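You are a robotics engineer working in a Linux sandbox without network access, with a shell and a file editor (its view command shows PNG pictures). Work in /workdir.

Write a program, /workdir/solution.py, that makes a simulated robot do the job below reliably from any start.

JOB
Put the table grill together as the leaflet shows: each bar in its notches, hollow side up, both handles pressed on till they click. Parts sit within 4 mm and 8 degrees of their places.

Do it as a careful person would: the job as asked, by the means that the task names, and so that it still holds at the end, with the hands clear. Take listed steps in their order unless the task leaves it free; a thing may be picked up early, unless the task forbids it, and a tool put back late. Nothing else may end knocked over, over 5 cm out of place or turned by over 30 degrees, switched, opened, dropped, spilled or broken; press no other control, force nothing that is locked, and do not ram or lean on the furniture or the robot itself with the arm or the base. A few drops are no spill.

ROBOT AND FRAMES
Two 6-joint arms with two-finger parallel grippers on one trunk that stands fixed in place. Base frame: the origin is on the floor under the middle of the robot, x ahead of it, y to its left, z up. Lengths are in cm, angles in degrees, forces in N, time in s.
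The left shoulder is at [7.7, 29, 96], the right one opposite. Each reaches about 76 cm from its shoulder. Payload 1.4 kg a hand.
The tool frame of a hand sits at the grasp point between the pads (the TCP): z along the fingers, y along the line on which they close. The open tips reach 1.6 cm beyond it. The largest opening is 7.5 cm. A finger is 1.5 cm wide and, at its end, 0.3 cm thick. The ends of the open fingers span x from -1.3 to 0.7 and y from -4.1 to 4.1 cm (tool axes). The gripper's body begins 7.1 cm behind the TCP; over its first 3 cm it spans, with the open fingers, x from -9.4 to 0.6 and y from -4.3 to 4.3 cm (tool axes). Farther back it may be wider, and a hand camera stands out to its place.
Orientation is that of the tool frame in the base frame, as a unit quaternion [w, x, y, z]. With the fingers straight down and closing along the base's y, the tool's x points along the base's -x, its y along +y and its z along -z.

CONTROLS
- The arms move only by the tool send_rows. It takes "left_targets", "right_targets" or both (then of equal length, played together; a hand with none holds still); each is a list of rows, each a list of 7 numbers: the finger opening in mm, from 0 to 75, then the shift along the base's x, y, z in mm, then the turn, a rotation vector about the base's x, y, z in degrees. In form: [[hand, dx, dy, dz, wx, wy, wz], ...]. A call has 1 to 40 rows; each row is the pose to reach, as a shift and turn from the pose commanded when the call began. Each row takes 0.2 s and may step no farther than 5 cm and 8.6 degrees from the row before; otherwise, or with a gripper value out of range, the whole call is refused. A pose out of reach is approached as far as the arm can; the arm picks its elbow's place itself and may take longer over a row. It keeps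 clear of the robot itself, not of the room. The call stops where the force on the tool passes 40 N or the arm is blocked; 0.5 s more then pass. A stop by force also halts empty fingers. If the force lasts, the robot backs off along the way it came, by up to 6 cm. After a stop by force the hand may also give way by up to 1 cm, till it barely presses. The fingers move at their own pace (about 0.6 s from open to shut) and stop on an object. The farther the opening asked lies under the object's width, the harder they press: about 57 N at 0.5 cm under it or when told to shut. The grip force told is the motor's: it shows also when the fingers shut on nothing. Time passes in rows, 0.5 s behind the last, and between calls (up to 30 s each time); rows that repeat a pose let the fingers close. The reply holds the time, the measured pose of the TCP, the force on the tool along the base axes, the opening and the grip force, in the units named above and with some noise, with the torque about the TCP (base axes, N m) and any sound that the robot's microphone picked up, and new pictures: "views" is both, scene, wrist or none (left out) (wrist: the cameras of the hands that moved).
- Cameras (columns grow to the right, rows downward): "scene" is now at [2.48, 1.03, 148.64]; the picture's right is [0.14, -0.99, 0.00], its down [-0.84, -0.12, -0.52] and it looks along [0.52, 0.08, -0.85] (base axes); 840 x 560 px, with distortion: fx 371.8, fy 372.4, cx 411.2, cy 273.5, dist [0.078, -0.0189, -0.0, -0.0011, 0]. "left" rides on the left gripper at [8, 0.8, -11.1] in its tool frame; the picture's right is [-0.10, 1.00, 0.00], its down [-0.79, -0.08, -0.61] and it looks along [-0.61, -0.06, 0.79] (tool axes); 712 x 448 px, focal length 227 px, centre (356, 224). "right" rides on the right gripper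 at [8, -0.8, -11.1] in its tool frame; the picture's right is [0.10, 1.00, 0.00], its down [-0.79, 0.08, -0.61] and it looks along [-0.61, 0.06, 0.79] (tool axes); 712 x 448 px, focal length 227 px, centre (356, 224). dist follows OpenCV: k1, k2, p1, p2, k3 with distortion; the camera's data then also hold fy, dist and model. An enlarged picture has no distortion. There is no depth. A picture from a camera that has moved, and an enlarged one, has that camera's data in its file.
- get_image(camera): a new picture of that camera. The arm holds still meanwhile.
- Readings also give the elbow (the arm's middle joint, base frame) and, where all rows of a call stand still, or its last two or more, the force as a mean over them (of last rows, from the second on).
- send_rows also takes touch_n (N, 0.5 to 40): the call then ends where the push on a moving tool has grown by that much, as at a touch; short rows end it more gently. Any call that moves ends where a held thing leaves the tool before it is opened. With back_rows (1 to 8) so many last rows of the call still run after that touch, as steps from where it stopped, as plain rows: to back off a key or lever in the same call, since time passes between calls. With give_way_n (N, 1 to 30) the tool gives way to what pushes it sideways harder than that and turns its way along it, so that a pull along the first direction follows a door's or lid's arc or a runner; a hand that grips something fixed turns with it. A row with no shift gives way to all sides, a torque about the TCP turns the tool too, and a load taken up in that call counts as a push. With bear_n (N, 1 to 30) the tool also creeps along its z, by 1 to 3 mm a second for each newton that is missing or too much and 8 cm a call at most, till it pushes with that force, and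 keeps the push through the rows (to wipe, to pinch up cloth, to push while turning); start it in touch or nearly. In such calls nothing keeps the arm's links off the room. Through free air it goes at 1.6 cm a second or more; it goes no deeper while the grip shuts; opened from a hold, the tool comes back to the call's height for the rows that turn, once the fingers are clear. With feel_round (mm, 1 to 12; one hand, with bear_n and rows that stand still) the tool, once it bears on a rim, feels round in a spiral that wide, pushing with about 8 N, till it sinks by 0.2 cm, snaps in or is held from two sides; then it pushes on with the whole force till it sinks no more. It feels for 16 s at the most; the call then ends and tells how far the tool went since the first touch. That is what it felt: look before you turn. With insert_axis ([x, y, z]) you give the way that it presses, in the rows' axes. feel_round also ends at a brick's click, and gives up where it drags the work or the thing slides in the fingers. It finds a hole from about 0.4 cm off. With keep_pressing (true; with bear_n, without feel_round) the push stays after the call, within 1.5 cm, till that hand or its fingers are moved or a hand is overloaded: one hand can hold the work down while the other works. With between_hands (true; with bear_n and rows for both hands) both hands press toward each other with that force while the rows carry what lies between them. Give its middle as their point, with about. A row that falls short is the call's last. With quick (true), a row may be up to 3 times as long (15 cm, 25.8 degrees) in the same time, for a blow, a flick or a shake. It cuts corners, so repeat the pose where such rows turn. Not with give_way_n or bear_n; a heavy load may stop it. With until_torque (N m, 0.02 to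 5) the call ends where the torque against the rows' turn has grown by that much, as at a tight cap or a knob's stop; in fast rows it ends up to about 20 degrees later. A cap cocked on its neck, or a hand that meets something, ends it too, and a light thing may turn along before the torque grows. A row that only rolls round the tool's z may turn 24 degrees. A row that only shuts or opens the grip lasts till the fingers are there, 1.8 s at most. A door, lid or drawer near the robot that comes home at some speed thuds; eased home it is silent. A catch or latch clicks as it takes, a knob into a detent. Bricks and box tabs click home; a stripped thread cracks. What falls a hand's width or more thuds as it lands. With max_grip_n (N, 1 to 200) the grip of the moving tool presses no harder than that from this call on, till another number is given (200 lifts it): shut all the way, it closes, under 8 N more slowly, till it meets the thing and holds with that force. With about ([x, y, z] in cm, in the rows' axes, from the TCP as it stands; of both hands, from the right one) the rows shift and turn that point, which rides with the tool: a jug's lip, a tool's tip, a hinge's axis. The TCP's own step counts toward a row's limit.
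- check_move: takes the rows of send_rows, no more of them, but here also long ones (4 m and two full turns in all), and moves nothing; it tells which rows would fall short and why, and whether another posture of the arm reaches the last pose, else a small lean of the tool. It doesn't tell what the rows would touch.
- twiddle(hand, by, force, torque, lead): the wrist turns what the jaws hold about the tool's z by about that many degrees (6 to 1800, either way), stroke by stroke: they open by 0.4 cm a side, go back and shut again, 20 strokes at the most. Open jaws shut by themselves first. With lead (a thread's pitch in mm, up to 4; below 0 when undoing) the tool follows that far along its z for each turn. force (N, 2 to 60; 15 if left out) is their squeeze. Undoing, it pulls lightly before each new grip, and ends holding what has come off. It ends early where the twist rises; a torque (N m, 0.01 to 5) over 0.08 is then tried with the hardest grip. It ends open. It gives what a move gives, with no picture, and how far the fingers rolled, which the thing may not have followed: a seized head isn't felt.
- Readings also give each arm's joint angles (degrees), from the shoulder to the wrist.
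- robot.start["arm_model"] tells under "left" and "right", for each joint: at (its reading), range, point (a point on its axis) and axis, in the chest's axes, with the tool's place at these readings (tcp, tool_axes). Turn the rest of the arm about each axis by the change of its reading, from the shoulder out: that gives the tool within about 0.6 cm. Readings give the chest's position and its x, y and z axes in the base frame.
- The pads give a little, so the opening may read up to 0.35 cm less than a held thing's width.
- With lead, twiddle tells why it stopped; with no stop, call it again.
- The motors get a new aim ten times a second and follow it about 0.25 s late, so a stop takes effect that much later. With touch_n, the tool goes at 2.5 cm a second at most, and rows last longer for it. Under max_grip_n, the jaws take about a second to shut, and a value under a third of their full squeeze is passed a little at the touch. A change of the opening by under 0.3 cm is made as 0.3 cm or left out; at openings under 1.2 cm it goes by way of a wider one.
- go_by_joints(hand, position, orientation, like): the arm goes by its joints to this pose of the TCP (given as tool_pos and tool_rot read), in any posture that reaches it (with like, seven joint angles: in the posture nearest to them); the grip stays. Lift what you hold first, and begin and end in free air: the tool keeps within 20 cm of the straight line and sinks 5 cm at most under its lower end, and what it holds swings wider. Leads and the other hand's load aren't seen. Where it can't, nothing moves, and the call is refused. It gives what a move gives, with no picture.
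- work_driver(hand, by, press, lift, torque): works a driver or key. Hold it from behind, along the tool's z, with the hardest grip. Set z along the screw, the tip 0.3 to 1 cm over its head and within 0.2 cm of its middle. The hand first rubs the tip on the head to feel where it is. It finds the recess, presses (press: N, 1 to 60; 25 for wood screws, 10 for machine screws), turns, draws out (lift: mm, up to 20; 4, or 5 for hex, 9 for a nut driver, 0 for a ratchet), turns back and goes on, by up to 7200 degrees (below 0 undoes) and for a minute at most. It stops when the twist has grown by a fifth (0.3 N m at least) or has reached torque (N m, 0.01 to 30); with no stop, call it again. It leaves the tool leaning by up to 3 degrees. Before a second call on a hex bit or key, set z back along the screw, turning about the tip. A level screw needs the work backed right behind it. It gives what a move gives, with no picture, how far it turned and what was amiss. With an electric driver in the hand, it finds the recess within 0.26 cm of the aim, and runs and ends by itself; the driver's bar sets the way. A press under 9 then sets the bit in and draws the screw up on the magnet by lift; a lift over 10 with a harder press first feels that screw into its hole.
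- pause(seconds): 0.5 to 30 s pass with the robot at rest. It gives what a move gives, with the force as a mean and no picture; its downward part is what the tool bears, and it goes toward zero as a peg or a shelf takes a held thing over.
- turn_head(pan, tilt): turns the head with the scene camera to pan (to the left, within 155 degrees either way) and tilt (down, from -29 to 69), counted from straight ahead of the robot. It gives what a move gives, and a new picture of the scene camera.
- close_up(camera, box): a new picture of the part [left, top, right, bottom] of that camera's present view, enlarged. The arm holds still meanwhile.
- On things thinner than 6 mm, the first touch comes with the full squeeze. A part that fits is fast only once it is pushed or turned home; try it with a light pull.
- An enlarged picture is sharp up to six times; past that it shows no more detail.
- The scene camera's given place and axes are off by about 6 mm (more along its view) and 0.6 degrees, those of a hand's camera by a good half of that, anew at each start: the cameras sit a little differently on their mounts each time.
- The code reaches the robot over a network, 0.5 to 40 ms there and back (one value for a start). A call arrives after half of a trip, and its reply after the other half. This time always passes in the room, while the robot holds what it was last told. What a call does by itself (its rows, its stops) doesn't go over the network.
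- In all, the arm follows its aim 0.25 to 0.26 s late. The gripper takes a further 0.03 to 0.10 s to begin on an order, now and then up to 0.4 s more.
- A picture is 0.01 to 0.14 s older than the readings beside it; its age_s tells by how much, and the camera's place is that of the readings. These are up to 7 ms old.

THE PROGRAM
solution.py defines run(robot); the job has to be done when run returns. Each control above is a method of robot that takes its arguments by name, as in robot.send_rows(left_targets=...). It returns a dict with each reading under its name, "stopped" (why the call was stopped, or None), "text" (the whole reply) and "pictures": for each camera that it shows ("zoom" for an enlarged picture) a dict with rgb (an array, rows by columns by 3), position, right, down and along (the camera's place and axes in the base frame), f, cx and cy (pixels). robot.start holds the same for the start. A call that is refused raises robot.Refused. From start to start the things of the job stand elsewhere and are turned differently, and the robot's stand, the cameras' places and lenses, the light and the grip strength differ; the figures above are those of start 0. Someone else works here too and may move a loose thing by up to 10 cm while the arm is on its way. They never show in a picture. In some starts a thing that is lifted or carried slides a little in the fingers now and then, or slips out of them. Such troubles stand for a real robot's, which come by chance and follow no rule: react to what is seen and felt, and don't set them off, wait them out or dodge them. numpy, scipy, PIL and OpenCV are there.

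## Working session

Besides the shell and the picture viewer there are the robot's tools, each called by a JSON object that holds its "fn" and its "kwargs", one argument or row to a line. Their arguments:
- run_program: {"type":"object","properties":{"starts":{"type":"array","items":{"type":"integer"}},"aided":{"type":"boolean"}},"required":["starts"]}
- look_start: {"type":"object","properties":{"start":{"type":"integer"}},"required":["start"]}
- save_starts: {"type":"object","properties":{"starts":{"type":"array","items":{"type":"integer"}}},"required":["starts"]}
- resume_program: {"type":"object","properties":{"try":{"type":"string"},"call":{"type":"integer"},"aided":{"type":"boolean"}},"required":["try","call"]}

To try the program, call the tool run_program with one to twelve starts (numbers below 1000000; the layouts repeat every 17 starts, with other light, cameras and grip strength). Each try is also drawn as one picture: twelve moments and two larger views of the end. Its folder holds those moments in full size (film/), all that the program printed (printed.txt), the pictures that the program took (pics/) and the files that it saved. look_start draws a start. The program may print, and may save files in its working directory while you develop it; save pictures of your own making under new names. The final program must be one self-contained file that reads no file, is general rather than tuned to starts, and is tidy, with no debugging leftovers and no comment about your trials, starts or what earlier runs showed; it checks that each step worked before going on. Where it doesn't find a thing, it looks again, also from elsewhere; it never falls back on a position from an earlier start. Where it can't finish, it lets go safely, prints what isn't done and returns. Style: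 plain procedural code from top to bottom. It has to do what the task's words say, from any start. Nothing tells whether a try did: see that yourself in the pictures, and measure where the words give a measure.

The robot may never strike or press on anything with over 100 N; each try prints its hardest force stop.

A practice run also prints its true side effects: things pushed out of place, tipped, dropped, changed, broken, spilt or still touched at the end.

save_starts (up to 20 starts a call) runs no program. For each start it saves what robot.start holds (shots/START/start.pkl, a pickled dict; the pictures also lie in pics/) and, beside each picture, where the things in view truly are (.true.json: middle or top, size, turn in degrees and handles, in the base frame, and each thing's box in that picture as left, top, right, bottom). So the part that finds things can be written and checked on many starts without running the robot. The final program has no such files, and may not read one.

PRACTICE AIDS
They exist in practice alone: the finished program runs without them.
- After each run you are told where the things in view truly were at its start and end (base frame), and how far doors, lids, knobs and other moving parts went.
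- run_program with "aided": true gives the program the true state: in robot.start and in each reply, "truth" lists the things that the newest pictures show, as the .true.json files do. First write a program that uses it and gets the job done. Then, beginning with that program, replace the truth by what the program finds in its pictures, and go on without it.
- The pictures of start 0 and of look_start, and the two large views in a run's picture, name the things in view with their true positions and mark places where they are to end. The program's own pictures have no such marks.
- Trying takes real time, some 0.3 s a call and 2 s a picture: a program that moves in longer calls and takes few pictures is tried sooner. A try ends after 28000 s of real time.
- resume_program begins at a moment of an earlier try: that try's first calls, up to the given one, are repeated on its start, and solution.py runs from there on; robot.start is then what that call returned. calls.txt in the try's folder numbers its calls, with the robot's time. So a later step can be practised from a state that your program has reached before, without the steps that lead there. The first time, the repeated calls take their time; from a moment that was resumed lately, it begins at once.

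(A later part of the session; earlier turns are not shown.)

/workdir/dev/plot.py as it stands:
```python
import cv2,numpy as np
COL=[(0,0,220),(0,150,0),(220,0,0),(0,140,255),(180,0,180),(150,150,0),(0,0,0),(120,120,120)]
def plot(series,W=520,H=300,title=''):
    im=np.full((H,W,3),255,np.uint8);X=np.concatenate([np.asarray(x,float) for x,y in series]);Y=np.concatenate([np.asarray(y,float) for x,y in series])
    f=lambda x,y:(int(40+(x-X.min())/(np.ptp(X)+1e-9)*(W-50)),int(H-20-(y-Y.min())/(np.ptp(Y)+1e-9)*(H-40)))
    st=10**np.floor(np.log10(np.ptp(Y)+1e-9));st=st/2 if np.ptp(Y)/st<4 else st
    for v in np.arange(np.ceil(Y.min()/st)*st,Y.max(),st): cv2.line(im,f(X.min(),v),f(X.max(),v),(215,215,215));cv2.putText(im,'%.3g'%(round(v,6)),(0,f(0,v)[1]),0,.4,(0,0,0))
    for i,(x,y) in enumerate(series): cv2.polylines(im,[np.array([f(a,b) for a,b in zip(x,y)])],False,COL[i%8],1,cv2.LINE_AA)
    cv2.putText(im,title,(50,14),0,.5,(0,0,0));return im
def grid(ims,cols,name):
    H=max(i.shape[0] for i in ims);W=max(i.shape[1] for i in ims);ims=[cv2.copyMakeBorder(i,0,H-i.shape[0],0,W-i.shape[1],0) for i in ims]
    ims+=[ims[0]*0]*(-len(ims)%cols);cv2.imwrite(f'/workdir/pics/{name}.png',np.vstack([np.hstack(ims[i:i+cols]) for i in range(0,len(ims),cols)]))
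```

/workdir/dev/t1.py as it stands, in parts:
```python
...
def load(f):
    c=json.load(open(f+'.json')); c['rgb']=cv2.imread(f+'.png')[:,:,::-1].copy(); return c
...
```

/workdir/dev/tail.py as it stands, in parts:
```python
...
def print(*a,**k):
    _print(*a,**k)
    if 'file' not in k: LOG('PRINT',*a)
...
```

```bash
cd /workdir; cat runs/009_start0/log.txt; cut -c1-210 runs/009_start1/log.txt; ls runs/009_start1
```

```text
  12    4   v005 fit grill 1 0.78 1166 [ 0.51  4.44  0.24 -0.15 -0.1   0.47]
  13    4   v005 fit grill 1 0.78 1166 [-0.24 -0.06  0.24 -0.14 -0.11  0.48]
  13    4   v005 fit grill 1 0.35 1167 [-4.61 -0.32  0.52 -0.58 -2.38  1.11]
  13    4   v005 fit grill 1 0.13 493 [ 0.71  0.97  0.92 -0.48  1.43 -1.33]
  15    4 table gri(59,4,0) han(40,12,-163) pan(65,32,176) han(33,19,93) bar(41,-3,81) bar(42,24,-0) bar(41,-15,1) cup(40,-36,1) gut(33,4,2) bar(42,30,175) bar(41,-22,12) gra(67,-31,59) bar(43,42,143) 
  27   14    travel (44.0 14.2 96.0 y-10 t15 l0) [-0.1  -0.01  0.18  0.04 -0.53 -0.15] q [22. 28. 74. 64. 93. 12.]
  29   14   v008 fit x 1 0.81 140 [ 0.17 -0.    0.05  0.02 -0.    0.01]
  30   14   v008 fit grill 13 0.78 4403 [-0.5  -0.5   0.02 -0.71 -1.73  0.52]
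  30   14    locate [ 0.21  0.51 -0.38  0.71  1.73 -0.52] err [-0.18  0.58  0.18  1.08 -0.16 -0.69  0.67  0.18  0.13]
  31   16    travel (44.3 14.7 95.4 y-10 t13 l0) [ 0.08 -0.   -0.03 -0.12 -0.13  0.27] q [22. 28. 74. 64. 93. 12.]
  40   21    travel (20.5 60.1 101.2 y64 t13 l0) [ 0.03  0.18  0.17  0.41 -0.06 -0.48] q [-65.  10.  85.  70.  90.   1.]
  50   28    travel (44.0 -9.8 96.0 y10 t15 l0) [ 0.   -0.06 -0.1  -0.23 -0.24  0.11] q [28. 32. 67. 67. 94. 18.]
  51   28   v015 fit x 1 0.81 146 [ 0.21  0.08 -0.17  0.14  0.04 -0.05]
  51   28   v015 fit grill 13 0.00 0 [0. 0. 0. 0. 0. 0.]
  13    4   v005 fit grill 1 0.20 1171 [-0.74 -0.65  1.18 -1.43  1.83  1.58]
  13    4   v005 fit grill 1 0.74 1178 [ 0.4  -0.37 -0.51  0.17  0.74  2.  ]
  13    4   v005 fit grill 1 0.31 1183 [-3.66 -1.36 -0.33 -1.43  0.16 -1.44]
  15    4 table gri(58,11,2) bar(39,-18,168) bar(41,-10,2) pan(60,41,5) cup(41,3,-4) bar(42,30,-0) han(38,22,93) gra(64,-22,22) gut(34,5,177) bar(43,-31,3) bar(43,35,3) han(40,14,-60) bar(42,45,21) 
  28   14    travel (44.0 17.3 96.0 y-10 t15 l0) [ 0.01  0.    0.16  0.03 -0.24 -0.22] q [18. 25. 79. 62. 92.  8.]
  31   14   v008 fit x 1 0.82 136 [ 0.16 -0.01  0.15  0.   -0.01  0.  ]
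  31   14   v008 fit grill 13 0.79 4510 [ 0.68 -0.62  0.04  0.84 -0.47  0.45]
  31   14    locate [-0.76  0.42 -0.09 -0.84  0.47 -0.45] err [-0.13 -0.26  0.27  0.16 -1.06 -0.33 -0.53  0.54 -0.13]
  32   15    travel (43.2 17.7 95.8 y-10 t14 l-1) [ 0.08 -0.03 -0.02 -0.1  -0.17  0.21] q [18. 25. 79. 62. 92.  8.]
  39   20    travel (19.7 60.6 101.4 y65 t15 l-1) [ 0.03 -0.03  0.05  0.18 -0.47 -0.5 ] q [-65.  10.  85.  70.  90.   1.]
  48   27    travel (44.0 -6.7 96.0 y10 t15 l0) [ 0.04  0.   -0.   -0.18 -0.06  0.12] q [32. 36. 60. 69. 95. 21.]
  50   27   v015 fit x 1 0.74 142 [ 0.03 -0.08  0.04 -0.11 -0.05  0.02]
  50   27   v015 fit grill 13 0.79 4516 [ 0.05  0.52 -0.1   0.66 -3.69 -0.05]
  50   27    locate [-0.62 -0.61 -0.56 -0.66  3.69  0.05] err [-0.24  0.63  0.55  2.31 -1.39  0.01  0.52 -0.18  0.19]
  52   29    travel (43.3 -7.3 95.4 y10 t11 l0) [ 0.12  0.01  0.01  0.09 -0.45 -0.35] q [32. 37. 60. 70. 95. 21.]
  59   35    travel (20.4 -59.4 101.0 y-65 t12 l1) [ 0.04 -0.03  0.24 -0.53 -0.35  0.01] q [-65.  10.  85.  70.  90.   0.]
  60   36 === slot 0 pan call 19
  60   36 PLAN pan 0.2 left (60.0 40.7 76.1 y5 t38 l0) (58.0 10.6 80.1 y2 t38 l0) 
  68   43    travel (60.0 40.7 80.3 y5 t38 l0) [ 0.58  0.13  0.26 -0.01 -1.32  0.57] q [-11.  48.  82.  12.  87.  -5.]
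  70   43   v022 fit grill 13 0.72 579 [ 0.02 -0.21 -0.01  0.2  -0.6  -0.09]
  70   43    locate [-0.07  0.22 -0.13 -0.2   0.6   0.09] err [-0.11 -0.13 -0.08  1.   -1.06 -0.19 -0.45  0.82 -0.19]
  70   43   v022 fit pan 1 0.73 342 [-0.05 -0.06  0.04  0.11  0.12  0.48]
  73   44     glide [ 0.6  -0.15 -1.37  0.31 -1.8   0.96] -> [-0.16 -0.09 -0.29 -0.07 -0.35  0.27] dq [ 0.37  1.81  0.07 -3.43  0.71  0.8 ]
  74   45     glide [-0.16 -0.09 -0.29 -0.07 -0.35  0.27] -> [-0.23 -0.09  0.05  0.08 -0.25 -0.1 ] dq [ 0.01  0.48  0.01 -0.59  0.1   0.4 ]
  75   47     glide [-0.23 -0.09  0.05  0.08 -0.25 -0.1 ] -> [-0.21  0.07 -0.11  0.52 -0.17  0.01] dq [ 0.02 -0.28  0.14  0.13 -0.41  0.2 ]
  78   48     glide [-0.21  0.07 -0.11  0.52 -0.17  0.01] -> [-0.1   0.05 -0.09  0.3  -0.47  0.08] dq [ 0.03 -0.05  0.    0.32  0.19 -0.2 ]
  79   48   v027 fit grill 13 0.73 528 [0.   0.03 0.12 0.15 0.02 0.09]
  79   48    locate [ 0.   -0.06 -0.12 -0.15 -0.02 -0.09] err [-0.09 -0.03 -0.06  0.89 -1.23 -0.16 -0.46  0.82 -0.23]
  79   48   v027 fit pan 1 0.73 330 [-0.02 -0.    0.02 -0.08  0.08 -0.05]
  81   49     glide [-0.12  0.12  0.05  0.36 -0.37  0.12] -> [-0.09 -0.    0.05  0.04 -0.41 -0.13] dq [-0.01 -0.03  0.06 -0.05  0.4  -0.  ]
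  82   51     glide [-0.09 -0.   -2.35  0.04 -0.41 -0.13] -> [ 0.01 -0.01 -0.06 -0.03 -0.91 -0.1 ] dq [ 0.02  2.79  0.35 -2.66  0.12 -0.11]
  83   52   fingers 0 4.91 57.2
  95   58    travel (57.8 10.6 89.0 y2 t37 l0) [ 0.94 -0.27  1.32 -1.68 -2.43 -0.34] q [ 25.  46.  66.  35. 108.  22.]
  98   58   v033 fit grill 1 0.62 263 [-0.08  0.13 -0.06 -0.05  0.09  0.37]
  98   58    locate [ 0.09 -0.21  0.08  0.05 -0.09 -0.37] err [-0.09  0.07 -0.28  0.84 -1.35 -0.53 -0.45  0.66 -0.19]
  98   58   v033 fit pan 1 0.50 327 [ 0.42 -0.08 -0.77  6.51  3.19  4.11]
 101   59     glide [ 0.55  0.43  0.92 -8.16 -5.58 -4.16] -> [ 0.93 -0.59  1.16 -1.68 -3.31 -0.58] dq [ -3.03  -6.33  13.08 -11.95  -7.89  -2.5 ]
 103   60     glide [ 0.93 -0.59  1.16 -1.68 -3.31 -0.58] -> [ 0.29 -0.15  0.64 -0.14 -1.49  0.37] dq [-0.18 -0.3   0.34 -2.36 -1.3  -0.4 ]
 107   62     glide [ 0.29 -0.15 -4.46 -0.14 -1.49  0.37] -> [-0.16  0.22 -2.93  1.42  0.76  0.41] dq [ 0.    0.55  4.06 -7.22 -0.5   0.4 ]
 110   64     glide [-0.16  0.22 -2.93  1.42  0.76  0.41] -> [-0.14  0.2  -2.86  1.37  0.85  0.36] dq [ 0.02 -0.04  0.28 -0.31  0.1   0.  ]
 113   65     glide [-0.14  0.2  -2.86  1.37  0.85  0.36] -> [-0.15  0.19 -2.8   1.32  0.91  0.32] dq [ 0.02  0.04  0.08 -0.15  0.1  -0.  ]
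 115   67     glide [-0.15  0.19 -2.8   1.32  0.91  0.32] -> [-0.18  0.21 -2.76  1.13  1.03  0.22] dq [ 0.1   0.09 -0.02 -0.11  0.3   0.  ]
 117   67   v040 fit grill 1 0.65 291 [ 0.17  0.17 -0.31  0.13  0.46  0.34]
 117   67    locate [-0.16 -0.25  0.43 -0.13 -0.46 -0.34] err [ 0.04 -0.25 -0.17  0.54 -1.45 -0.72 -0.66  0.58 -0.05]
 117   67   v040 fit pan 1 0.53 326 [-0.23  0.32 -0.37  2.    4.28 -7.39]
 120   69     glide [-0.04  0.13 -2.9  -0.63 -2.88  7.92] -> [-0.59  1.02 -2.64  0.69  3.04  0.36] dq [ 2.41 -0.55  4.99 -9.22  7.62  6.6 ]
 123   70     glide [-0.59  1.02 -2.64  0.69  3.04  0.36] -> [-0.55  1.   -2.54  0.63  3.06  0.2 ] dq [ 0.05  0.03  0.21 -0.2   0.19  0.1 ]
 126   72     glide [-0.55  1.   -2.54  0.63  3.06  0.2 ] -> [-0.56  0.94 -2.49  0.91  2.87  0.35] dq [-0.2   0.01  0.02  0.03 -0.49 -0.  ]
 128   73   ## 44 stopped in row 3 (left hand): the held thing left the tool; the commanded pose is now the measured one
 128   73 PRINT the left arm stopped: stopped in row 3 (left hand): the held thing left the tool; the commanded pose is now the measured one
 130   74    travel (59.4 11.9 88.6 y7 t48 l-10) [ 0.61  1.04  3.37 -0.46 -2.44  1.61] q [ 22.  43.  85.   7. 105.  27.]
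 138   81    travel (19.8 60.6 101.6 y64 t15 l-1) [ 1.27  0.41  3.07  5.9  -0.37  0.16] q [-68.  13.  89.  69.  87.  -2.]
 146   83   v051 fit grill 1 0.71 1177 [-0.   -0.07 -0.52  0.15  0.71  0.16]
 146   83   v051 fit grill 1 0.71 1177 [ 0.4  -0.44 -0.51  0.15  0.71  2.15]
 148   83 table gri(58,11,2) bar(39,-18,168) bar(41,-10,2) cup(41,3,-3) bar(42,30,-0) han(38,22,93) gut(34,5,177) gra(64,-22,22) bar(43,-31,3) bar(43,35,3) han(40,14,-60) bar(42,45,21) MISSING pan
 148   83 === slot 0 pan call 51
 148   83 PRINT no way to take a pan
 157   87   v054 fit grill 1 0.72 1176 [-0.01  0.   -0.51  0.16  0.74  0.02]
 157   87   v054 fit grill 1 0.72 1176 [ 0.39 -0.44 -0.51  0.17  0.74  2.17]
 159   87 table gri(58,11,2) bar(39,-18,168) bar(41,-10,2) cup(41,3,1) bar(42,30,-0) han(38,22,93) gut(34,5,177) gra(64,-22,22) bar(43,-31,3) bar(43,35,3) han(40,14,-60) bar(42,45,21) MISSING pan
 159   87 === slot 0 pan call 54
 159   87 PRINT no way to take a pan
 167   92   v057 fit grill 1 0.71 1177 [ 0.01 -0.   -0.51  0.13  0.71 -0.02]
 168   92   v057 fit grill 1 0.71 1177 [ 0.4  -0.44 -0.51  0.15  0.7   2.15]
 170   92 table gri(58,11,2) bar(39,-18,168) cup(41,3,-3) bar(41,-10,2) bar(42,30,-0) han(38,22,93) gra(64,-22,22) gut(34,5,177) bar(43,35,3) bar(43,-31,3) han(40,14,-60) bar(42,45,21) MISSING pan
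 170   92 === slot 0 pan call 57
 170   92 PRINT no way to take a pan
 180   96   v060 fit grill 1 0.71 1177 [-0.01 -0.   -0.5   0.13  0.71 -0.  ]
 180   96   v060 fit grill 1 0.71 1177 [ 0.39 -0.45 -0.5   0.15  0.71  2.15]
 182   96 table gri(58,11,2) bar(39,-18,168) bar(41,-10,2) cup(41,3,-3) bar(42,30,-0) han(38,22,93) gut(34,5,177) gra(64,-22,22) bar(43,-31,3) bar(43,35,3) han(40,14,-60) bar(42,45,21) MISSING pan
 182   96 === slot 2 cup call 60
 183   96 PLAN cup 0.7 left (40.6 3.4 76.7 y-93 t34 l0) (47.8 10.2 79.7 y2 t34 l0) 
 200  111    travel (40.6 3.4 80.9 y-93 t34 l0) [ 0.46 -1.13  2.68 -1.72 -2.84 -1.46] q [ 30.  40.  99.  26.  62. -56.]
 204  111   v064 fit grill 12 0.77 1616 [ 0.03 -0.12  0.16 -0.84  0.26 -0.59]
 204  111    locate [ 0.12  0.18 -0.36  0.84 -0.26  0.59] err [ 0.   -0.05 -0.23  0.43 -0.48 -0.36 -0.71  0.52 -0.22]
 204  111   v064 fit cup 1 0.78 147 [-0.05 -0.37 -0.09 -0.06 -0.05  2.2 ]
 205  113     glide [ 0.27 -1.68  1.15 -2.55 -2.68  0.13] -> [-0.25 -0.21  0.81 -0.5  -0.79 -0.11] dq [ 1.07 -0.09  0.05 -3.44 -0.39  1.69]
 206  114     glide [-0.25 -0.21  0.81 -0.5  -0.79 -0.11] -> [ 0.26 -0.17  0.67 -0.93 -1.54  0.18] dq [ 0.38 -0.33  0.02  1.13 -0.    0.11]
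 207  115     glide [ 0.26 -0.17  0.67 -0.93 -1.54  0.18] -> [ 0.12 -0.07  0.   -0.58 -0.91  0.28] dq [ 0.01 -0.94 -0.    0.27  0.   -0.1 ]
 209  116     glide [ 0.12 -0.07  0.   -0.58 -0.91  0.28] -> [-0.12  0.12 -0.08 -0.09 -0.31  0.32] dq [ 0.01 -0.02  0.02 -0.78 -0.11  0.  ]
 210  116   v069 fit grill 12 0.79 1682 [-0.04  0.02  0.04 -0.01 -0.06 -0.02]
 210  116    locate [ 0.04 -0.02 -0.04  0.01  0.06  0.02] err [-0.    0.01 -0.24  0.43 -0.49 -0.33 -0.66  0.49 -0.23]
 210  116   v069 fit cup 1 0.75 146 [-0.02 -0.04 -0.03 -0.29  0.01  1.04]
 212  117     glide [-0.18  0.11 -0.07 -0.4  -0.37  1.34] -> [ 0.14 -0.08  0.01 -0.93 -1.24  1.09] dq [ 0.03  0.   -0.01  0.89  0.09  0.3 ]
 215  119     glide [ 0.14 -0.08  0.01 -0.93 -1.24  1.09] -> [-0.04  0.05 -0.08 -0.57 -1.09  0.4 ] dq [-0.02 -0.06  0.02 -0.66 -0.    0.81]
 217  120     glide [-0.04  0.05 -2.48 -0.57 -1.09  0.4 ] -> [ 0.82 -0.42  0.99 -1.34 -2.49  0.29] dq [ 0.05  3.79  2.55 -4.84 -0.02  0.2 ]
 219  121     glide [ 0.82 -0.42  0.99 -1.34 -2.49  0.29] -> [-0.04  0.13 -0.04  0.32  0.19  0.31] dq [ 0.02 -1.48  0.57 -2.25 -0.01  0.01]
 220  123   fingers 0 3.78 57.0
 234  130    travel (46.3 10.1 83.1 y2 t34 l0) [ 0.59 -0.45  1.05 -0.54 -2.04  0.07] q [ 30.  32. 104.  16. 108.  28.]
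 235  130   v077 fit grill 1 0.80 548 [ 0.15  0.03 -0.08  0.5  -0.44  0.62]
 235  130    locate [-0.19 -0.21 -0.02 -0.5   0.44 -0.62] err [ 0.08 -0.02 -0.23  0.51 -1.32 -0.51 -0.69  0.52 -0.21]
 235  130   v077 fit cup 1 0.82 146 [-0.1   0.01  0.11  0.93  1.    0.45]
 238  132     glide [ 2.44 -0.15 -0.04 -0.96 -3.47  0.23] -> [ 0.01 -0.16  0.27  0.43  1.08 -0.04] dq [-1.24  1.73  0.07 -6.85  0.41 -1.41]
 241  133     glide [ 0.01 -0.16  0.27  0.43  1.08 -0.04] -> [-0.26  0.01 -0.22  0.93  1.91  0.08] dq [-0.   -0.51 -0.05 -0.43 -0.1  -0.1 ]
 247  135     glide [-0.26  0.01 -1.42  0.93  1.91  0.08] -> [-0.1   0.05 -0.06  0.9   1.02  0.51] dq [-0.06  1.76  0.34 -1.36 -0.61 -0.2 ]
 250  136     glide [-0.1   0.05 -0.06  0.9   1.02  0.51] -> [0.03 0.01 0.1  0.73 0.64 0.66] dq [ 0.01  0.14  0.01  0.23 -0.1  -0.1 ]
 251  136   v082 fit grill 1 0.81 552 [-0.12 -0.02  0.03  0.03  0.21 -0.07]
 251  136    locate [ 0.13  0.03  0.02 -0.03 -0.21  0.07] err [ 0.05 -0.01 -0.28  0.35 -1.24 -0.52 -0.66  0.56 -0.24]
 251  136   v082 fit cup 1 0.82 146 [ 0.02  0.    0.03  0.07 -1.15  0.63]
 253  136   v083 fit grill 1 0.81 552 [ 0.   -0.    0.01 -0.01  0.01 -0.  ]
 253  136    locate [-0.    0.   -0.01  0.01 -0.01  0.  ] err [ 0.05 -0.   -0.28  0.34 -1.23 -0.52 -0.66  0.56 -0.24]
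 253  136   v083 fit cup 1 0.82 146 [ 0.   -0.    0.01 -0.08 -0.23  0.41]
 255  137     glide [-0.07 -0.02  0.05  0.75  2.26 -0.45] -> [-0.02  0.01  0.09  0.56  2.11  0.3 ] dq [ 0.01  0.03  0.01 -0.   -0.31 -0.7 ]
 256  137   v085 fit grill 1 0.81 555 [-0.   -0.   -0.01  0.05 -0.05 -0.02]
 256  137    locate [ 0.    0.    0.   -0.05  0.05  0.02] err [ 0.04 -0.01 -0.28  0.38 -1.28 -0.47 -0.65  0.56 -0.23]
 256  137   v085 fit cup 1 0.82 146 [-0.    0.01 -0.01  0.21  0.39  0.36]
 259  139     glide [-0.03  0.01 -1.25  0.4   1.68 -0.09] -> [-0.07 -0.   -0.12  0.11  1.2   0.38] dq [-0.09  1.71 -0.05 -1.24 -0.27 -0.5 ]
 260  139   v087 fit grill 1 0.80 487 [ 0.03 -0.02 -0.03 -0.03 -0.04  0.08]
 260  139    locate [-0.04 -0.    0.02  0.03  0.04 -0.08] err [ 0.05 -0.03 -0.27  0.42 -1.31 -0.54 -0.67  0.57 -0.22]
 260  139   v087 fit cup 1 0.80 119 [-0.15 -0.    0.04 -0.29  0.37  0.21]
 264  141   fingers 5.6 5.58 0.1
 265  143     glide [0. 0. 3. 0. 0. 0.] -> [-0.17 -0.06 -0.2   0.69  1.68  0.3 ] dq [-0.15 -4.63 -0.01  2.7  -0.08 -0.5 ]
 268  144    travel (48.2 10.2 88.1 y-1 t37 l-1) [-0.89  0.48 -1.18  1.18  2.13  0.1 ] q [ 29.  26.  98.  19. 107.  24.]
 274  151    travel (19.8 60.7 101.4 y64 t15 l-1) [ 0.1   0.04  0.19  0.72 -0.33  0.19] q [-65.  11.  85.  71.  90.  -0.]
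 282  152   v096 fit grill 2 0.73 1274 [ 0.    0.   -0.5   0.14  0.7  -0.  ]
 282  152   v096 fit grill 2 0.73 1274 [ 0.39 -0.69 -0.51  0.16  0.69  2.15]
 282  152   v096 fit cup 1 0.84 130 [-0.13 -0.03  0.02 -0.27 -0.41 -1.32]
 285  152 table gri(58,11,2) bar(39,-18,168) bar(41,-10,2) bar(42,30,-0) han(38,22,93) gra(64,-22,22) gut(34,5,177) bar(43,-31,3) bar(43,35,3) han(40,14,-60) bar(42,45,21) MISSING pan
 285  152 === slot 4 bar call 96
 285  152 PLAN bar 7.8 right (37.6 -30.9 76.4 y3 t38 l0) (53.7 1.4 85.5 y2 t38 l0) 
 294  162    travel (37.6 -30.9 80.6 y3 t38 l0) [ 0.9  -0.15  0.69 -0.21 -2.69 -0.09] q [ -2.   6. 150. -15.  88.  -4.]
 296  162   v099 fit grill 12 0.77 2685 [-0.07 -0.2   0.12  0.38  0.3  -0.04]
 296  162    locate [ 0.1   0.18 -0.06 -0.38 -0.3   0.04] err [-0.49  0.2   0.57  2.44 -1.27 -0.44  0.56  0.21 -0.05]
 297  162   v099 fit bar 1 0.69 421 [-0.05 -0.02  0.05 -0.1  -0.   -0.08]
 298  163     glide [ 0.76 -0.33 -1.    0.07 -2.4  -0.2 ] -> [ 0.01 -0.04  0.04  0.16 -1.27 -0.02] dq [-0.53  3.88  0.11 -5.1  -0.18 -0.31]
 300  163   v101 fit grill 12 0.77 2487 [-0.05 -0.11 -0.04  0.07  0.11 -0.31]
 300  163    locate [ 0.05  0.18  0.06 -0.07 -0.11  0.31] err [-0.41  0.15  0.57  2.39 -1.35 -0.66  0.58  0.34 -0.03]
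 300  163   v101 fit bar 1 0.69 422 [-0.03 -0.01  0.01 -0.07  0.03 -0.01]
 301  165     glide [-0.07 -0.22 -0.01  0.16 -1.14 -0.33] -> [-0.14  0.02  0.05  0.14 -0.93 -0.  ] dq [-0.48  0.27  0.05 -0.52 -0.11 -0.1 ]
 302  166     glide [-0.14  0.02  0.05  0.14 -0.93 -0.  ] -> [-0.27  0.09 -0.37  0.24 -0.35  0.02] dq [-0.1  -0.99  0.01  0.4  -0.   -0.1 ]
 304  167     glide [-0.27  0.09 -0.37  0.24 -0.35  0.02] -> [ 0.22 -0.02  0.32 -0.03 -1.78 -0.13] dq [ 0.02  1.22  0.12  0.11 -0.21  0.  ]
 305  168     glide [ 0.22 -0.02  0.32 -0.03 -1.78 -0.13] -> [ 0.02 -0.   -0.24 -0.04 -1.02 -0.14] dq [-0.04 -1.26 -0.05  0.54 -0.08 -0.  ]
 307  170     glide [ 0.02 -0.   -2.64 -0.04 -1.02 -0.14] -> [ 0.   -0.01 -0.02 -0.02 -2.1  -0.16] dq [ 0.08  7.42  0.18 -6.52  0.11 -0.  ]
 309  171   fingers 0 1.91 57.1
 317  177    travel (53.9 1.4 89.8 y2 t36 l0) [ 0.38  0.11  0.07  0.17 -1.49 -0.16] q [ 37.  50.  54.  43. 110.  30.]
 318  177   v110 fit grill 2 0.69 919 [-0.08  0.45  0.2   0.18 -0.78 -0.06]
 318  177    locate [ 0.01 -0.45 -0.38 -0.18  0.78  0.06] err [-0.88  0.33  0.72  2.71 -1.89 -0.97  0.58  0.28 -0.07]
 318  177   v110 fit bar 1 0.69 375 [-0.05 -0.    0.02  0.95 -0.06  0.06]
 321  178     glide [ 0.43  0.61 -0.57 -0.6  -2.21 -0.3 ] -> [ 0.15 -0.09 -0.38 -0.27 -0.5  -0.21] dq [ 0.85  0.65 -0.2  -1.57  1.59  0.2 ]
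 323  180     glide [ 0.15 -0.09 -0.38 -0.27 -0.5  -0.21] -> [ 0.02 -0.    0.62  0.5  -0.74  0.16] dq [ 0.02  1.28 -0.2  -0.39  0.6   0.1 ]
 325  181     glide [ 0.02 -0.   -0.68  0.5  -0.74  0.16] -> [-0.15 -0.05 -0.51  0.46 -0.42  0.27] dq [-0.    0.24  0.06 -0.56  0.19  0.01]
 327  182     glide [-0.15 -0.05 -0.51  0.46 -0.42  0.27] -> [-0.04 -0.17 -0.05  0.48 -0.92 -0.06] dq [ 0.05  0.47  0.02 -0.12 -0.39 -0.1 ]
 328  183     glide [-0.04 -0.17 -0.05  0.48 -0.92 -0.06] -> [ 0.1   0.1   0.02  1.09 -1.17  0.54] dq [ 0.02  0.04 -0.08  0.75  0.6   0.39]
 332  184     glide [ 0.1   0.1   0.02  1.09 -1.17  0.54] -> [-0.15  0.01  0.06  0.83 -0.6   0.76] dq [-0.03  0.11  0.11 -0.8   0.21  0.1 ]
 333  184   v117 fit grill 2 0.68 852 [ 0.01 -0.    0.    0.08 -0.03 -0.  ]
 333  184    locate [-0.01 -0.01 -0.01 -0.08  0.03  0.  ] err [-0.87  0.33  0.73  2.76 -1.85 -1.    0.59  0.3  -0.07]
 333  184   v117 fit bar 1 0.68 374 [-0.34 -0.01  0.04 -0.18 -0.33  0.09]
 335  186     glide [ 0.22  0.04  0.07  1.09 -0.3   0.67] -> [ 0.16  0.13  0.13  0.77 -0.73  0.07] dq [-0.34 -0.04  0.13 -0.15 -0.91 -0.6 ]
 337  187     glide [ 0.16  0.13  0.13  0.77 -0.73  0.07] -> [-0.06 -0.08  0.05  0.1  -0.29  0.16] dq [-0.03  0.07 -0.11 -0.64 -0.2   0.2 ]
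 339  187   v120 fit grill 2 0.69 868 [ 0.2  -0.19 -0.    0.02 -0.04 -0.34]
 339  187    locate [-0.21  0.27 -0.01 -0.02  0.04  0.34] err [-0.73  0.33  0.73  2.74 -1.95 -1.17  0.47  0.43 -0.07]
 339  187   v120 fit bar 1 0.69 374 [ 0.31  0.02 -0.03  0.18  0.42 -0.02]
 341  188     glide [-0.18 -0.36  0.05 -0.06 -0.75 -0.16] -> [ 0.04  0.04  0.03  0.83 -1.21  0.33] dq [-0.02 -0.08 -0.14  1.2   0.61  0.2 ]
 342  188   v122 fit grill 2 0.68 862 [-0.02 -0.03  0.11 -0.01 -0.01 -0.02]
 342  188    locate [ 0.02  0.04 -0.11  0.01  0.01  0.02] err [-0.72  0.41  0.75  2.64 -1.97 -1.18  0.48  0.45 -0.11]
 342  188   v122 fit bar 1 0.70 374 [-0.35 -0.01  0.   -0.02 -0.23  0.01]
 345  190     glide [ 0.39  0.01  0.17  0.84 -1.    0.3 ] -> [ 0.16  0.06  0.05  1.05 -0.36  0.33] dq [-0.03 -0.04  0.04 -0.49  0.48 -0.3 ]
 347  191     glide [ 0.16  0.06  0.05  1.05 -0.36  0.33] -> [-0.09  0.   -0.06  0.97  0.31  0.52] dq [ 0.01  0.07 -0.13 -0.52  0.4   0.  ]
 350  192     glide [-0.09  0.   -0.06  0.97  0.31  0.52] -> [-0.21 -0.1  -0.1   0.77  0.62  0.32] dq [-0.   -0.03  0.11 -0.52 -0.08 -0.2 ]
 352  193     glide [-0.21 -0.1  -0.1   0.77  0.62  0.32] -> [-0.02 -0.04 -0.03  0.79  0.07  0.27] dq [-0.03 -0.04  0.01  0.53 -0.32  0.1 ]
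 354  193   v127 fit grill 2 0.68 840 [-0.02  0.01 -0.01  0.09  0.01  0.03]
 354  193    locate [ 0.02 -0.02  0.01 -0.09 -0.01 -0.03] err [-0.73  0.41  0.75  2.69 -1.9  -1.2   0.5   0.46 -0.1 ]
 354  193   v127 fit bar 1 0.68 374 [0.36 0.01 0.01 0.15 0.15 0.  ]
 357  195     glide [-0.4  -0.02 -2.12  0.73 -0.08  0.29] -> [-0.57 -0.19 -0.61 -0.23  0.83  0.5 ] dq [-0.01 -0.24  4.31 -5.27 -0.09  0.3 ]
 358  195   v129 fit grill 2 0.67 778 [-0.01  0.06  0.    0.05  0.19  0.07]
 358  195    locate [ 0.02 -0.08  0.04 -0.05 -0.19 -0.07] err [-0.73  0.38  0.77  2.56 -1.74 -1.23  0.46  0.4  -0.1 ]
 358  195   v129 fit bar 1 0.69 421 [ 0.07  0.01  0.26  0.05 -3.3   0.13]
 362  196     glide [-0.53 -0.11  1.42 -0.26  4.32  0.43] -> [-0.04 -0.01  0.02 -1.22  1.75 -0.43] dq [-0.56 -0.37 -3.37  5.21 -2.71 -0.1 ]
 364  196   v131 fit grill 2 0.70 876 [ 0.   -0.09 -0.   -0.11 -0.12  0.04]
 364  196    locate [-0.01  0.09 -0.02  0.11  0.12 -0.04] err [-0.71  0.39  0.79  2.6  -1.85 -1.09  0.49  0.45 -0.09]
 364  196   v131 fit bar 1 0.67 421 [-0.3  -0.02  0.01 -0.14 -0.31 -0.01]
 366  198     glide [ 0.29 -0.09  0.05 -1.19  1.94 -0.38] -> [-0.03 -0.02 -0.34  0.04  1.39  0.1 ] dq [-0.02  2.38 -5.6   4.41  0.81  0.1 ]
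 368  199     glide [-0.03 -0.02 -0.34  0.04  1.39  0.1 ] -> [-0.04  0.07 -0.35  0.54  1.14  0.23] dq [ 0.01  0.6  -1.24  1.15  0.3   0.01]
 371  200     glide [-0.04  0.07 -0.35  0.54  1.14  0.23] -> [ 0.11 -0.03  0.23  0.36  0.36 -0.07] dq [-0.03  0.51  0.11 -0.1  -0.69 -0.  ]
 373  201     glide [ 0.11 -0.03  0.23  0.36  0.36 -0.07] -> [ 0.02  0.1  -0.03  0.59  0.66  0.36] dq [-0.03 -0.07 -0.38  0.4   0.51  0.2 ]
 375  201   v136 fit grill 2 0.68 864 [ 0.09  0.03  0.01 -0.02 -0.1  -0.05]
 375  201    locate [-0.1  -0.01 -0.03  0.02  0.1   0.05] err [-0.72  0.41  0.77  2.67 -1.94 -1.11  0.43  0.43 -0.1 ]
 375  201   v136 fit bar 1 0.68 421 [0.05 0.01 0.   0.26 0.07 0.03]
 377  203     glide [0.06 0.12 0.   0.31 0.48 0.28] -> [ 0.    0.03 -0.04  0.15  0.65 -0.07] dq [-0.   -0.07  0.1  -0.36 -0.19 -0.31]
 379  203   v138 fit grill 2 0.68 870 [-0.03 -0.02  0.02 -0.12 -0.02  0.12]
 379  203    locate [ 0.03  0.   -0.02  0.12  0.02 -0.12] err [-0.73  0.43  0.77  2.64 -1.98 -0.96  0.45  0.42 -0.1 ]
 379  203   v138 fit bar 1 0.64 409 [-0.61 -0.01  0.24  2.17  1.5   0.5 ]
 381  204     glide [ 0.52  0.15 -0.37 -2.14 -0.87 -0.43] -> [-0.62 -0.4  -0.71 -1.6   1.86 -0.06] dq [ 0.41  2.09 -3.78 -0.29  2.19 -0.29]
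 383  205     glide [-0.62 -0.4  -0.71 -1.6   1.86 -0.06] -> [ 0.31  0.04  0.11  0.06 -0.76 -0.4 ] dq [ 0.12  0.79 -0.65  2.91 -0.31 -0.1 ]
 386  206     glide [ 0.31  0.04  0.11  0.06 -0.76 -0.4 ] -> [ 0.16  0.15  0.03  0.5  -0.24 -0.19] dq [ 0.02 -0.02  0.01 -0.18  0.7  -0.1 ]
 388  208     glide [ 0.16  0.15  0.03  0.5  -0.24 -0.19] -> [-0.13 -0.05 -0.09 -0.03  0.54  0.13] dq [ 0.03  0.06 -0.11 -0.79  0.2   0.3 ]
 390  208   v143 fit grill 2 0.66 761 [-0.16  0.31 -0.11  0.13  0.03  0.22]
 390  208    locate [ 0.16 -0.37  0.11 -0.13 -0.03 -0.22] err [-0.91  0.34  0.74  2.8  -1.86 -0.98  0.52  0.26 -0.07]
 390  208   v143 fit bar 1 0.66 408 [-0.11 -0.    0.05  0.27  0.36  0.1 ]
 393  209     glide [-0.19  0.34 -2.33 -0.17  0.2   0.24] -> [-0.17  0.08 -0.67  0.44 -0.14  0.27] dq [ 0.33  1.75  0.3  -1.33  0.41  0.2 ]
 395  209   v145 fit grill 2 0.66 742 [-0.03  0.04 -0.02 -0.07  0.21 -0.04]
 395  209    locate [ 0.04 -0.03  0.07  0.07 -0.21  0.04] err [-0.91  0.31  0.72  2.62 -1.81 -1.06  0.49  0.19 -0.08]
 395  209   v145 fit bar 1 0.72 421 [ 0.92  0.01 -0.3  -2.34 -0.88 -0.36]
 398  211   fingers 2.6 2.61 0.1
 401  213     glide [0. 0. 3. 0. 0. 0.] -> [-0.02  0.07  0.97 -0.18  1.03 -0.31] dq [ 0.05 -1.84 -0.7   1.42  0.29 -0.5 ]
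 403  214    travel (55.4 1.7 88.9 y1 t36 l-3) [-0.47 -0.35 -1.14 -1.25  1.83 -0.16] q [ 38.  58.  40.  47. 114.  30.]
 413  221    travel (20.0 -59.0 100.9 y-65 t11 l2) [ 0.16  0.13  0.05  0.64 -0.62 -0.12] q [-65.  10.  85.  70.  91.  -0.]
 422  223   v154 fit grill 3 0.73 1728 [-0.02 -0.   -0.49  0.18  0.74  0.  ]
 422  223   v154 fit grill 3 0.73 1728 [ 0.37 -0.69 -0.49  0.2   0.74  2.16]
 422  223   v154 fit cup 1 0.84 131 [-0.13 -0.03  0.01 -0.24 -0.39 -1.34]
 422  223   v154 fit bar 1 0.79 481 [ 1.16  0.07  0.09  1.09 -0.11 -0.02]
 424  223 table gri(58,11,2) bar(41,-10,2) bar(39,-18,168) bar(42,30,-0) han(38,22,93) gra(64,-22,22) gut(34,5,177) bar(42,35,3) han(40,14,-60) bar(42,45,21) MISSING pan
 424  223 END
calls.txt
film
film.png
log.txt
pics
printed.txt
solution.py
t008.pkl
t015.pkl
t022.pkl
t027.pkl
t033.pkl
t040.pkl
t064.pkl
t069.pkl
t077.pkl
t082.pkl
t083.pkl
t085.pkl
t087.pkl
t099.pkl
t101.pkl
t110.pkl
t117.pkl
t120.pkl
t122.pkl
t127.pkl
t129.pkl
t131.pkl
t136.pkl
t138.pkl
t143.pkl
t145.pkl
v005.jpg
v008.jpg
v015.jpg
v022.jpg
v027.jpg
v033.jpg
v040.jpg
v051.jpg
v054.jpg
v057.jpg
v060.jpg
v064.jpg
v069.jpg
v077.jpg
v082.jpg
v083.jpg
v085.jpg
v087.jpg
v096.jpg
v099.jpg
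v101.jpg
v110.jpg
v117.jpg
v120.jpg
v122.jpg
v127.jpg
v129.jpg
v131.jpg
v136.jpg
v138.jpg
v143.jpg
v145.jpg
v154.jpg
w019.pkl
w051.pkl
w054.pkl
w057.pkl
w060.pkl
w096.pkl
```

```bash
cd /workdir; cat > dev/v.py <<'EOF'
import sys,cv2,glob
from plot import grid
# usage: v.py run_start cols scale [x0,y0,x1,y1] n n n
d=glob.glob('/workdir/runs/*%s_start%s'%tuple(sys.argv[1].split('_')))[0];cols=int(sys.argv[2]);sc=float(sys.argv[3]);ims=[];crop=None
for a in sys.argv[4:]:
    if ',' in a: crop=list(map(int,a.split(',')));continue
    f=d+'/v%03d.jpg'%int(a) if a.isdigit() else glob.glob(d+'/pics/%03d_*.png'%int(a[1:]))[0] if a[0]=='p' else sorted(glob.glob(d+'/film/*'))[int(a[1:])]
    im=cv2.imread(f)
    if a[0]=='p' and im.shape[1]<900: im=cv2.resize((255*(im/255)**.65).astype('uint8'),None,fx=2,fy=2,interpolation=cv2.INTER_CUBIC)
    if crop: im=im[crop[1]:crop[3],crop[0]:crop[2]]
    im=cv2.resize(im,None,fx=sc,fy=sc,interpolation=cv2.INTER_AREA if sc<1 else cv2.INTER_CUBIC);cv2.putText(im,a,(5,18),0,.6,(0,255,255),2);ims.append(im)
grid(ims,cols,'o1')
EOF
cd dev; python v.py 009_1 2 .55 27 33 40 117
```

```text
(no output)
```

View /workdir/pics/o1.png

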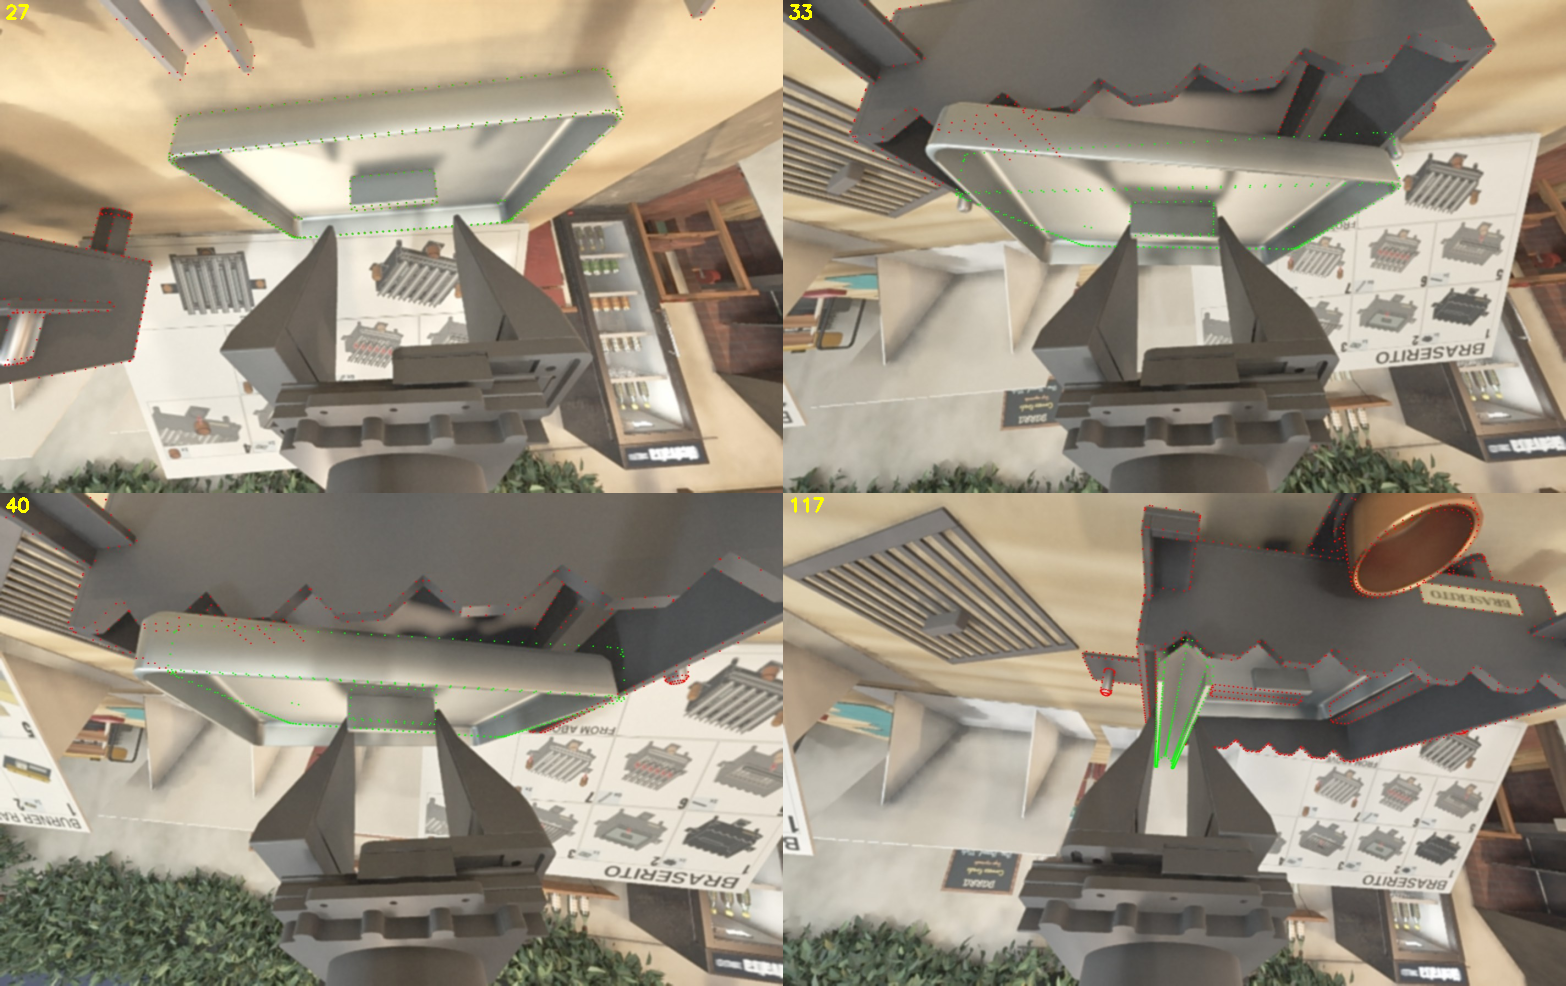

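```bash
cd /workdir/runs/009_start1; python -c "
import pickle
for n in (27,33,40):
    for t in pickle.load(open('t%03d.pkl'%n,'rb')):
        if t['name'] in('ash pan',): print(n,t)
for n in (117,120,122,127,129,131,136,138,143,145):
    for t in pickle.load(open('t%03d.pkl'%n,'rb')):
        if t['name'] in('grill bar',) and t['centre'][2]>80: print(n,t['centre'],t['size'],t['yaw'])
"; sed -n 28,46p calls.txt | tr '\n' ';'
```

```text
27 {'name': 'ash pan', 'centre': [60.9, 40.4, 75.1], 'size': [17.4, 11.5, 2.2], 'yaw': -85.0, 'tilt': 0, 'foot_top_z': [74.0, 76.2]}
33 {'name': 'ash pan', 'centre': [57.8, 10.4, 86.4], 'size': [17.4, 11.5, 2.2], 'yaw': -102.0, 'tilt': 5, 'foot_top_z': [84.4, 88.4]}
40 {'name': 'ash pan', 'centre': [58.4, 10.2, 85.4], 'size': [17.4, 11.5, 2.2], 'yaw': -109.0, 'tilt': 6, 'foot_top_z': [83.2, 87.7]}
117 [59.7, 1.3, 85.9] [2.0, 19.0, 2.1] 92.0
120 [59.8, 1.7, 85.9] [2.0, 19.0, 2.1] 93.0
122 [59.5, 1.3, 85.7] [2.0, 19.0, 2.1] 92.0
127 [60.0, 1.3, 86.0] [2.0, 19.0, 2.1] 92.0
129 [60.2, 1.4, 84.9] [2.0, 19.0, 2.1] 92.0
131 [59.6, 1.5, 86.1] [2.0, 19.0, 2.1] 93.0
136 [59.8, 1.2, 86.0] [2.0, 19.0, 2.1] 92.0
138 [59.9, 1.4, 86.1] [2.0, 19.0, 2.1] 92.0
143 [60.8, 1.1, 86.0] [2.0, 19.0, 2.1] 92.0
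145 [60.8, 1.3, 84.3] [2.0, 19.0, 2.1] 92.0
28 49.5 s send_rows;29 51.0 s send_rows;30 52.5 s send_rows;31 57.0 s send_rows;32 58.0 s send_rows;33 58.0 s get_image;34 59.5 s send_rows;35 60.9 s send_rows;36 62.8 s send_rows;37 64.3 s send_rows;38 65.8 s send_rows;39 67.4 s send_rows;40 67.4 s get_image;41 69.1 s send_rows;42 70.7 s send_rows;43 72.2 s send_rows;44 73.4 s send_rows;45 74.7 s send_rows;46 79.2 s send_rows;
```

View /workdir/runs/009_start1/film.png

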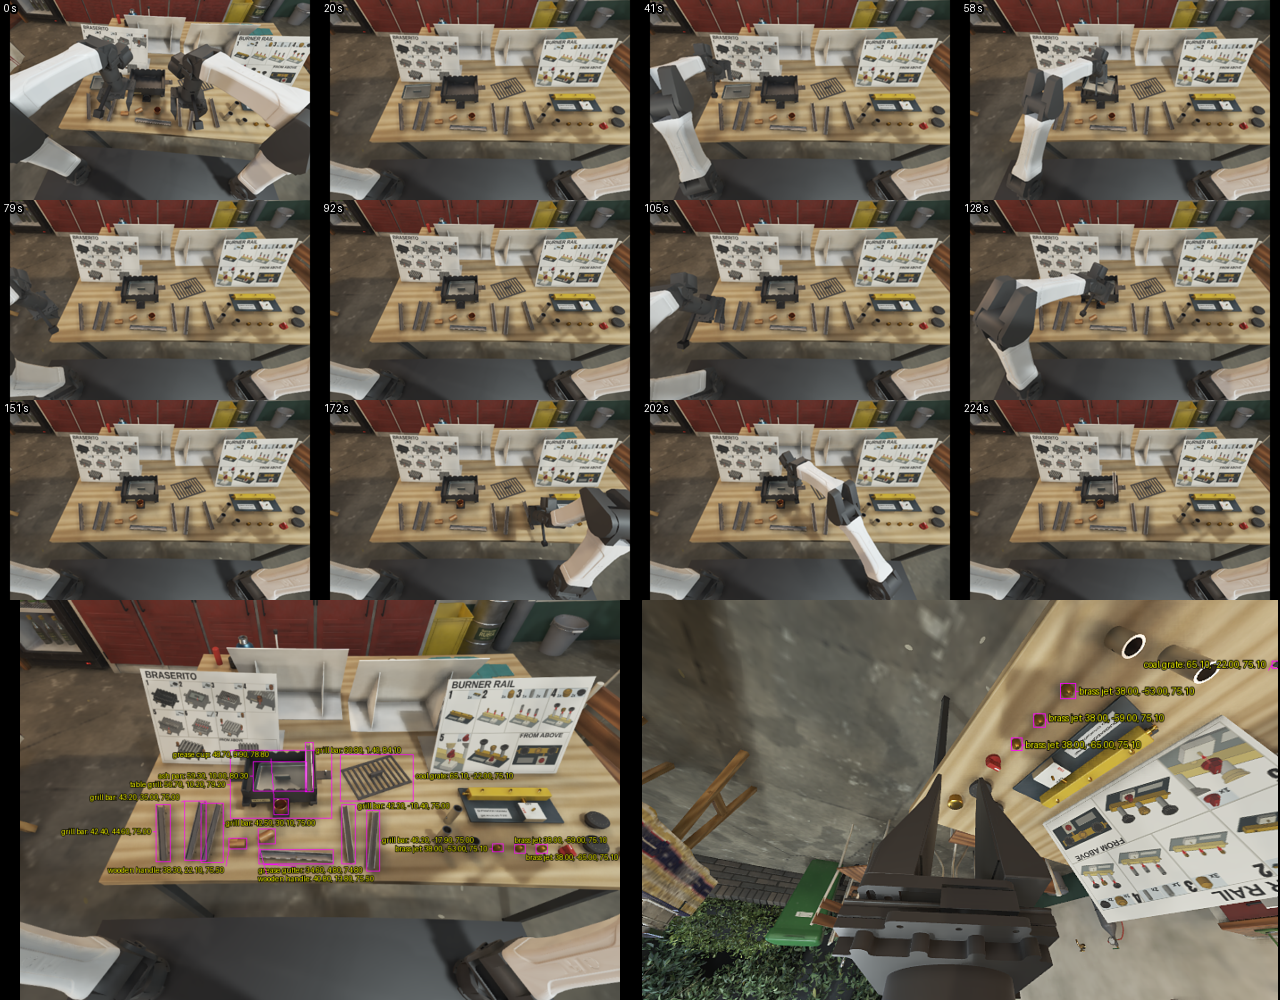

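```bash
cd /workdir/dev; python v.py 009_1 4 1.3 600,150,900,560 p110 110 p117 117 p129 129 p145 145
```

```text
Traceback (most recent call last):
  File "/workdir/dev/v.py", line 7, in <module>
    f=d+'/v%03d.jpg'%int(a) if a.isdigit() else glob.glob(d+'/pics/%03d_*.png'%int(a[1:]))[0] if a[0]=='p' else sorted(glob.glob(d+'/film/*'))[int(a[1:])]
                                                ~~~~~~~~~~~~~~~~~~~~~~~~~~~~~~~~~~~~~~~~~~^^^
IndexError: list index out of range
```

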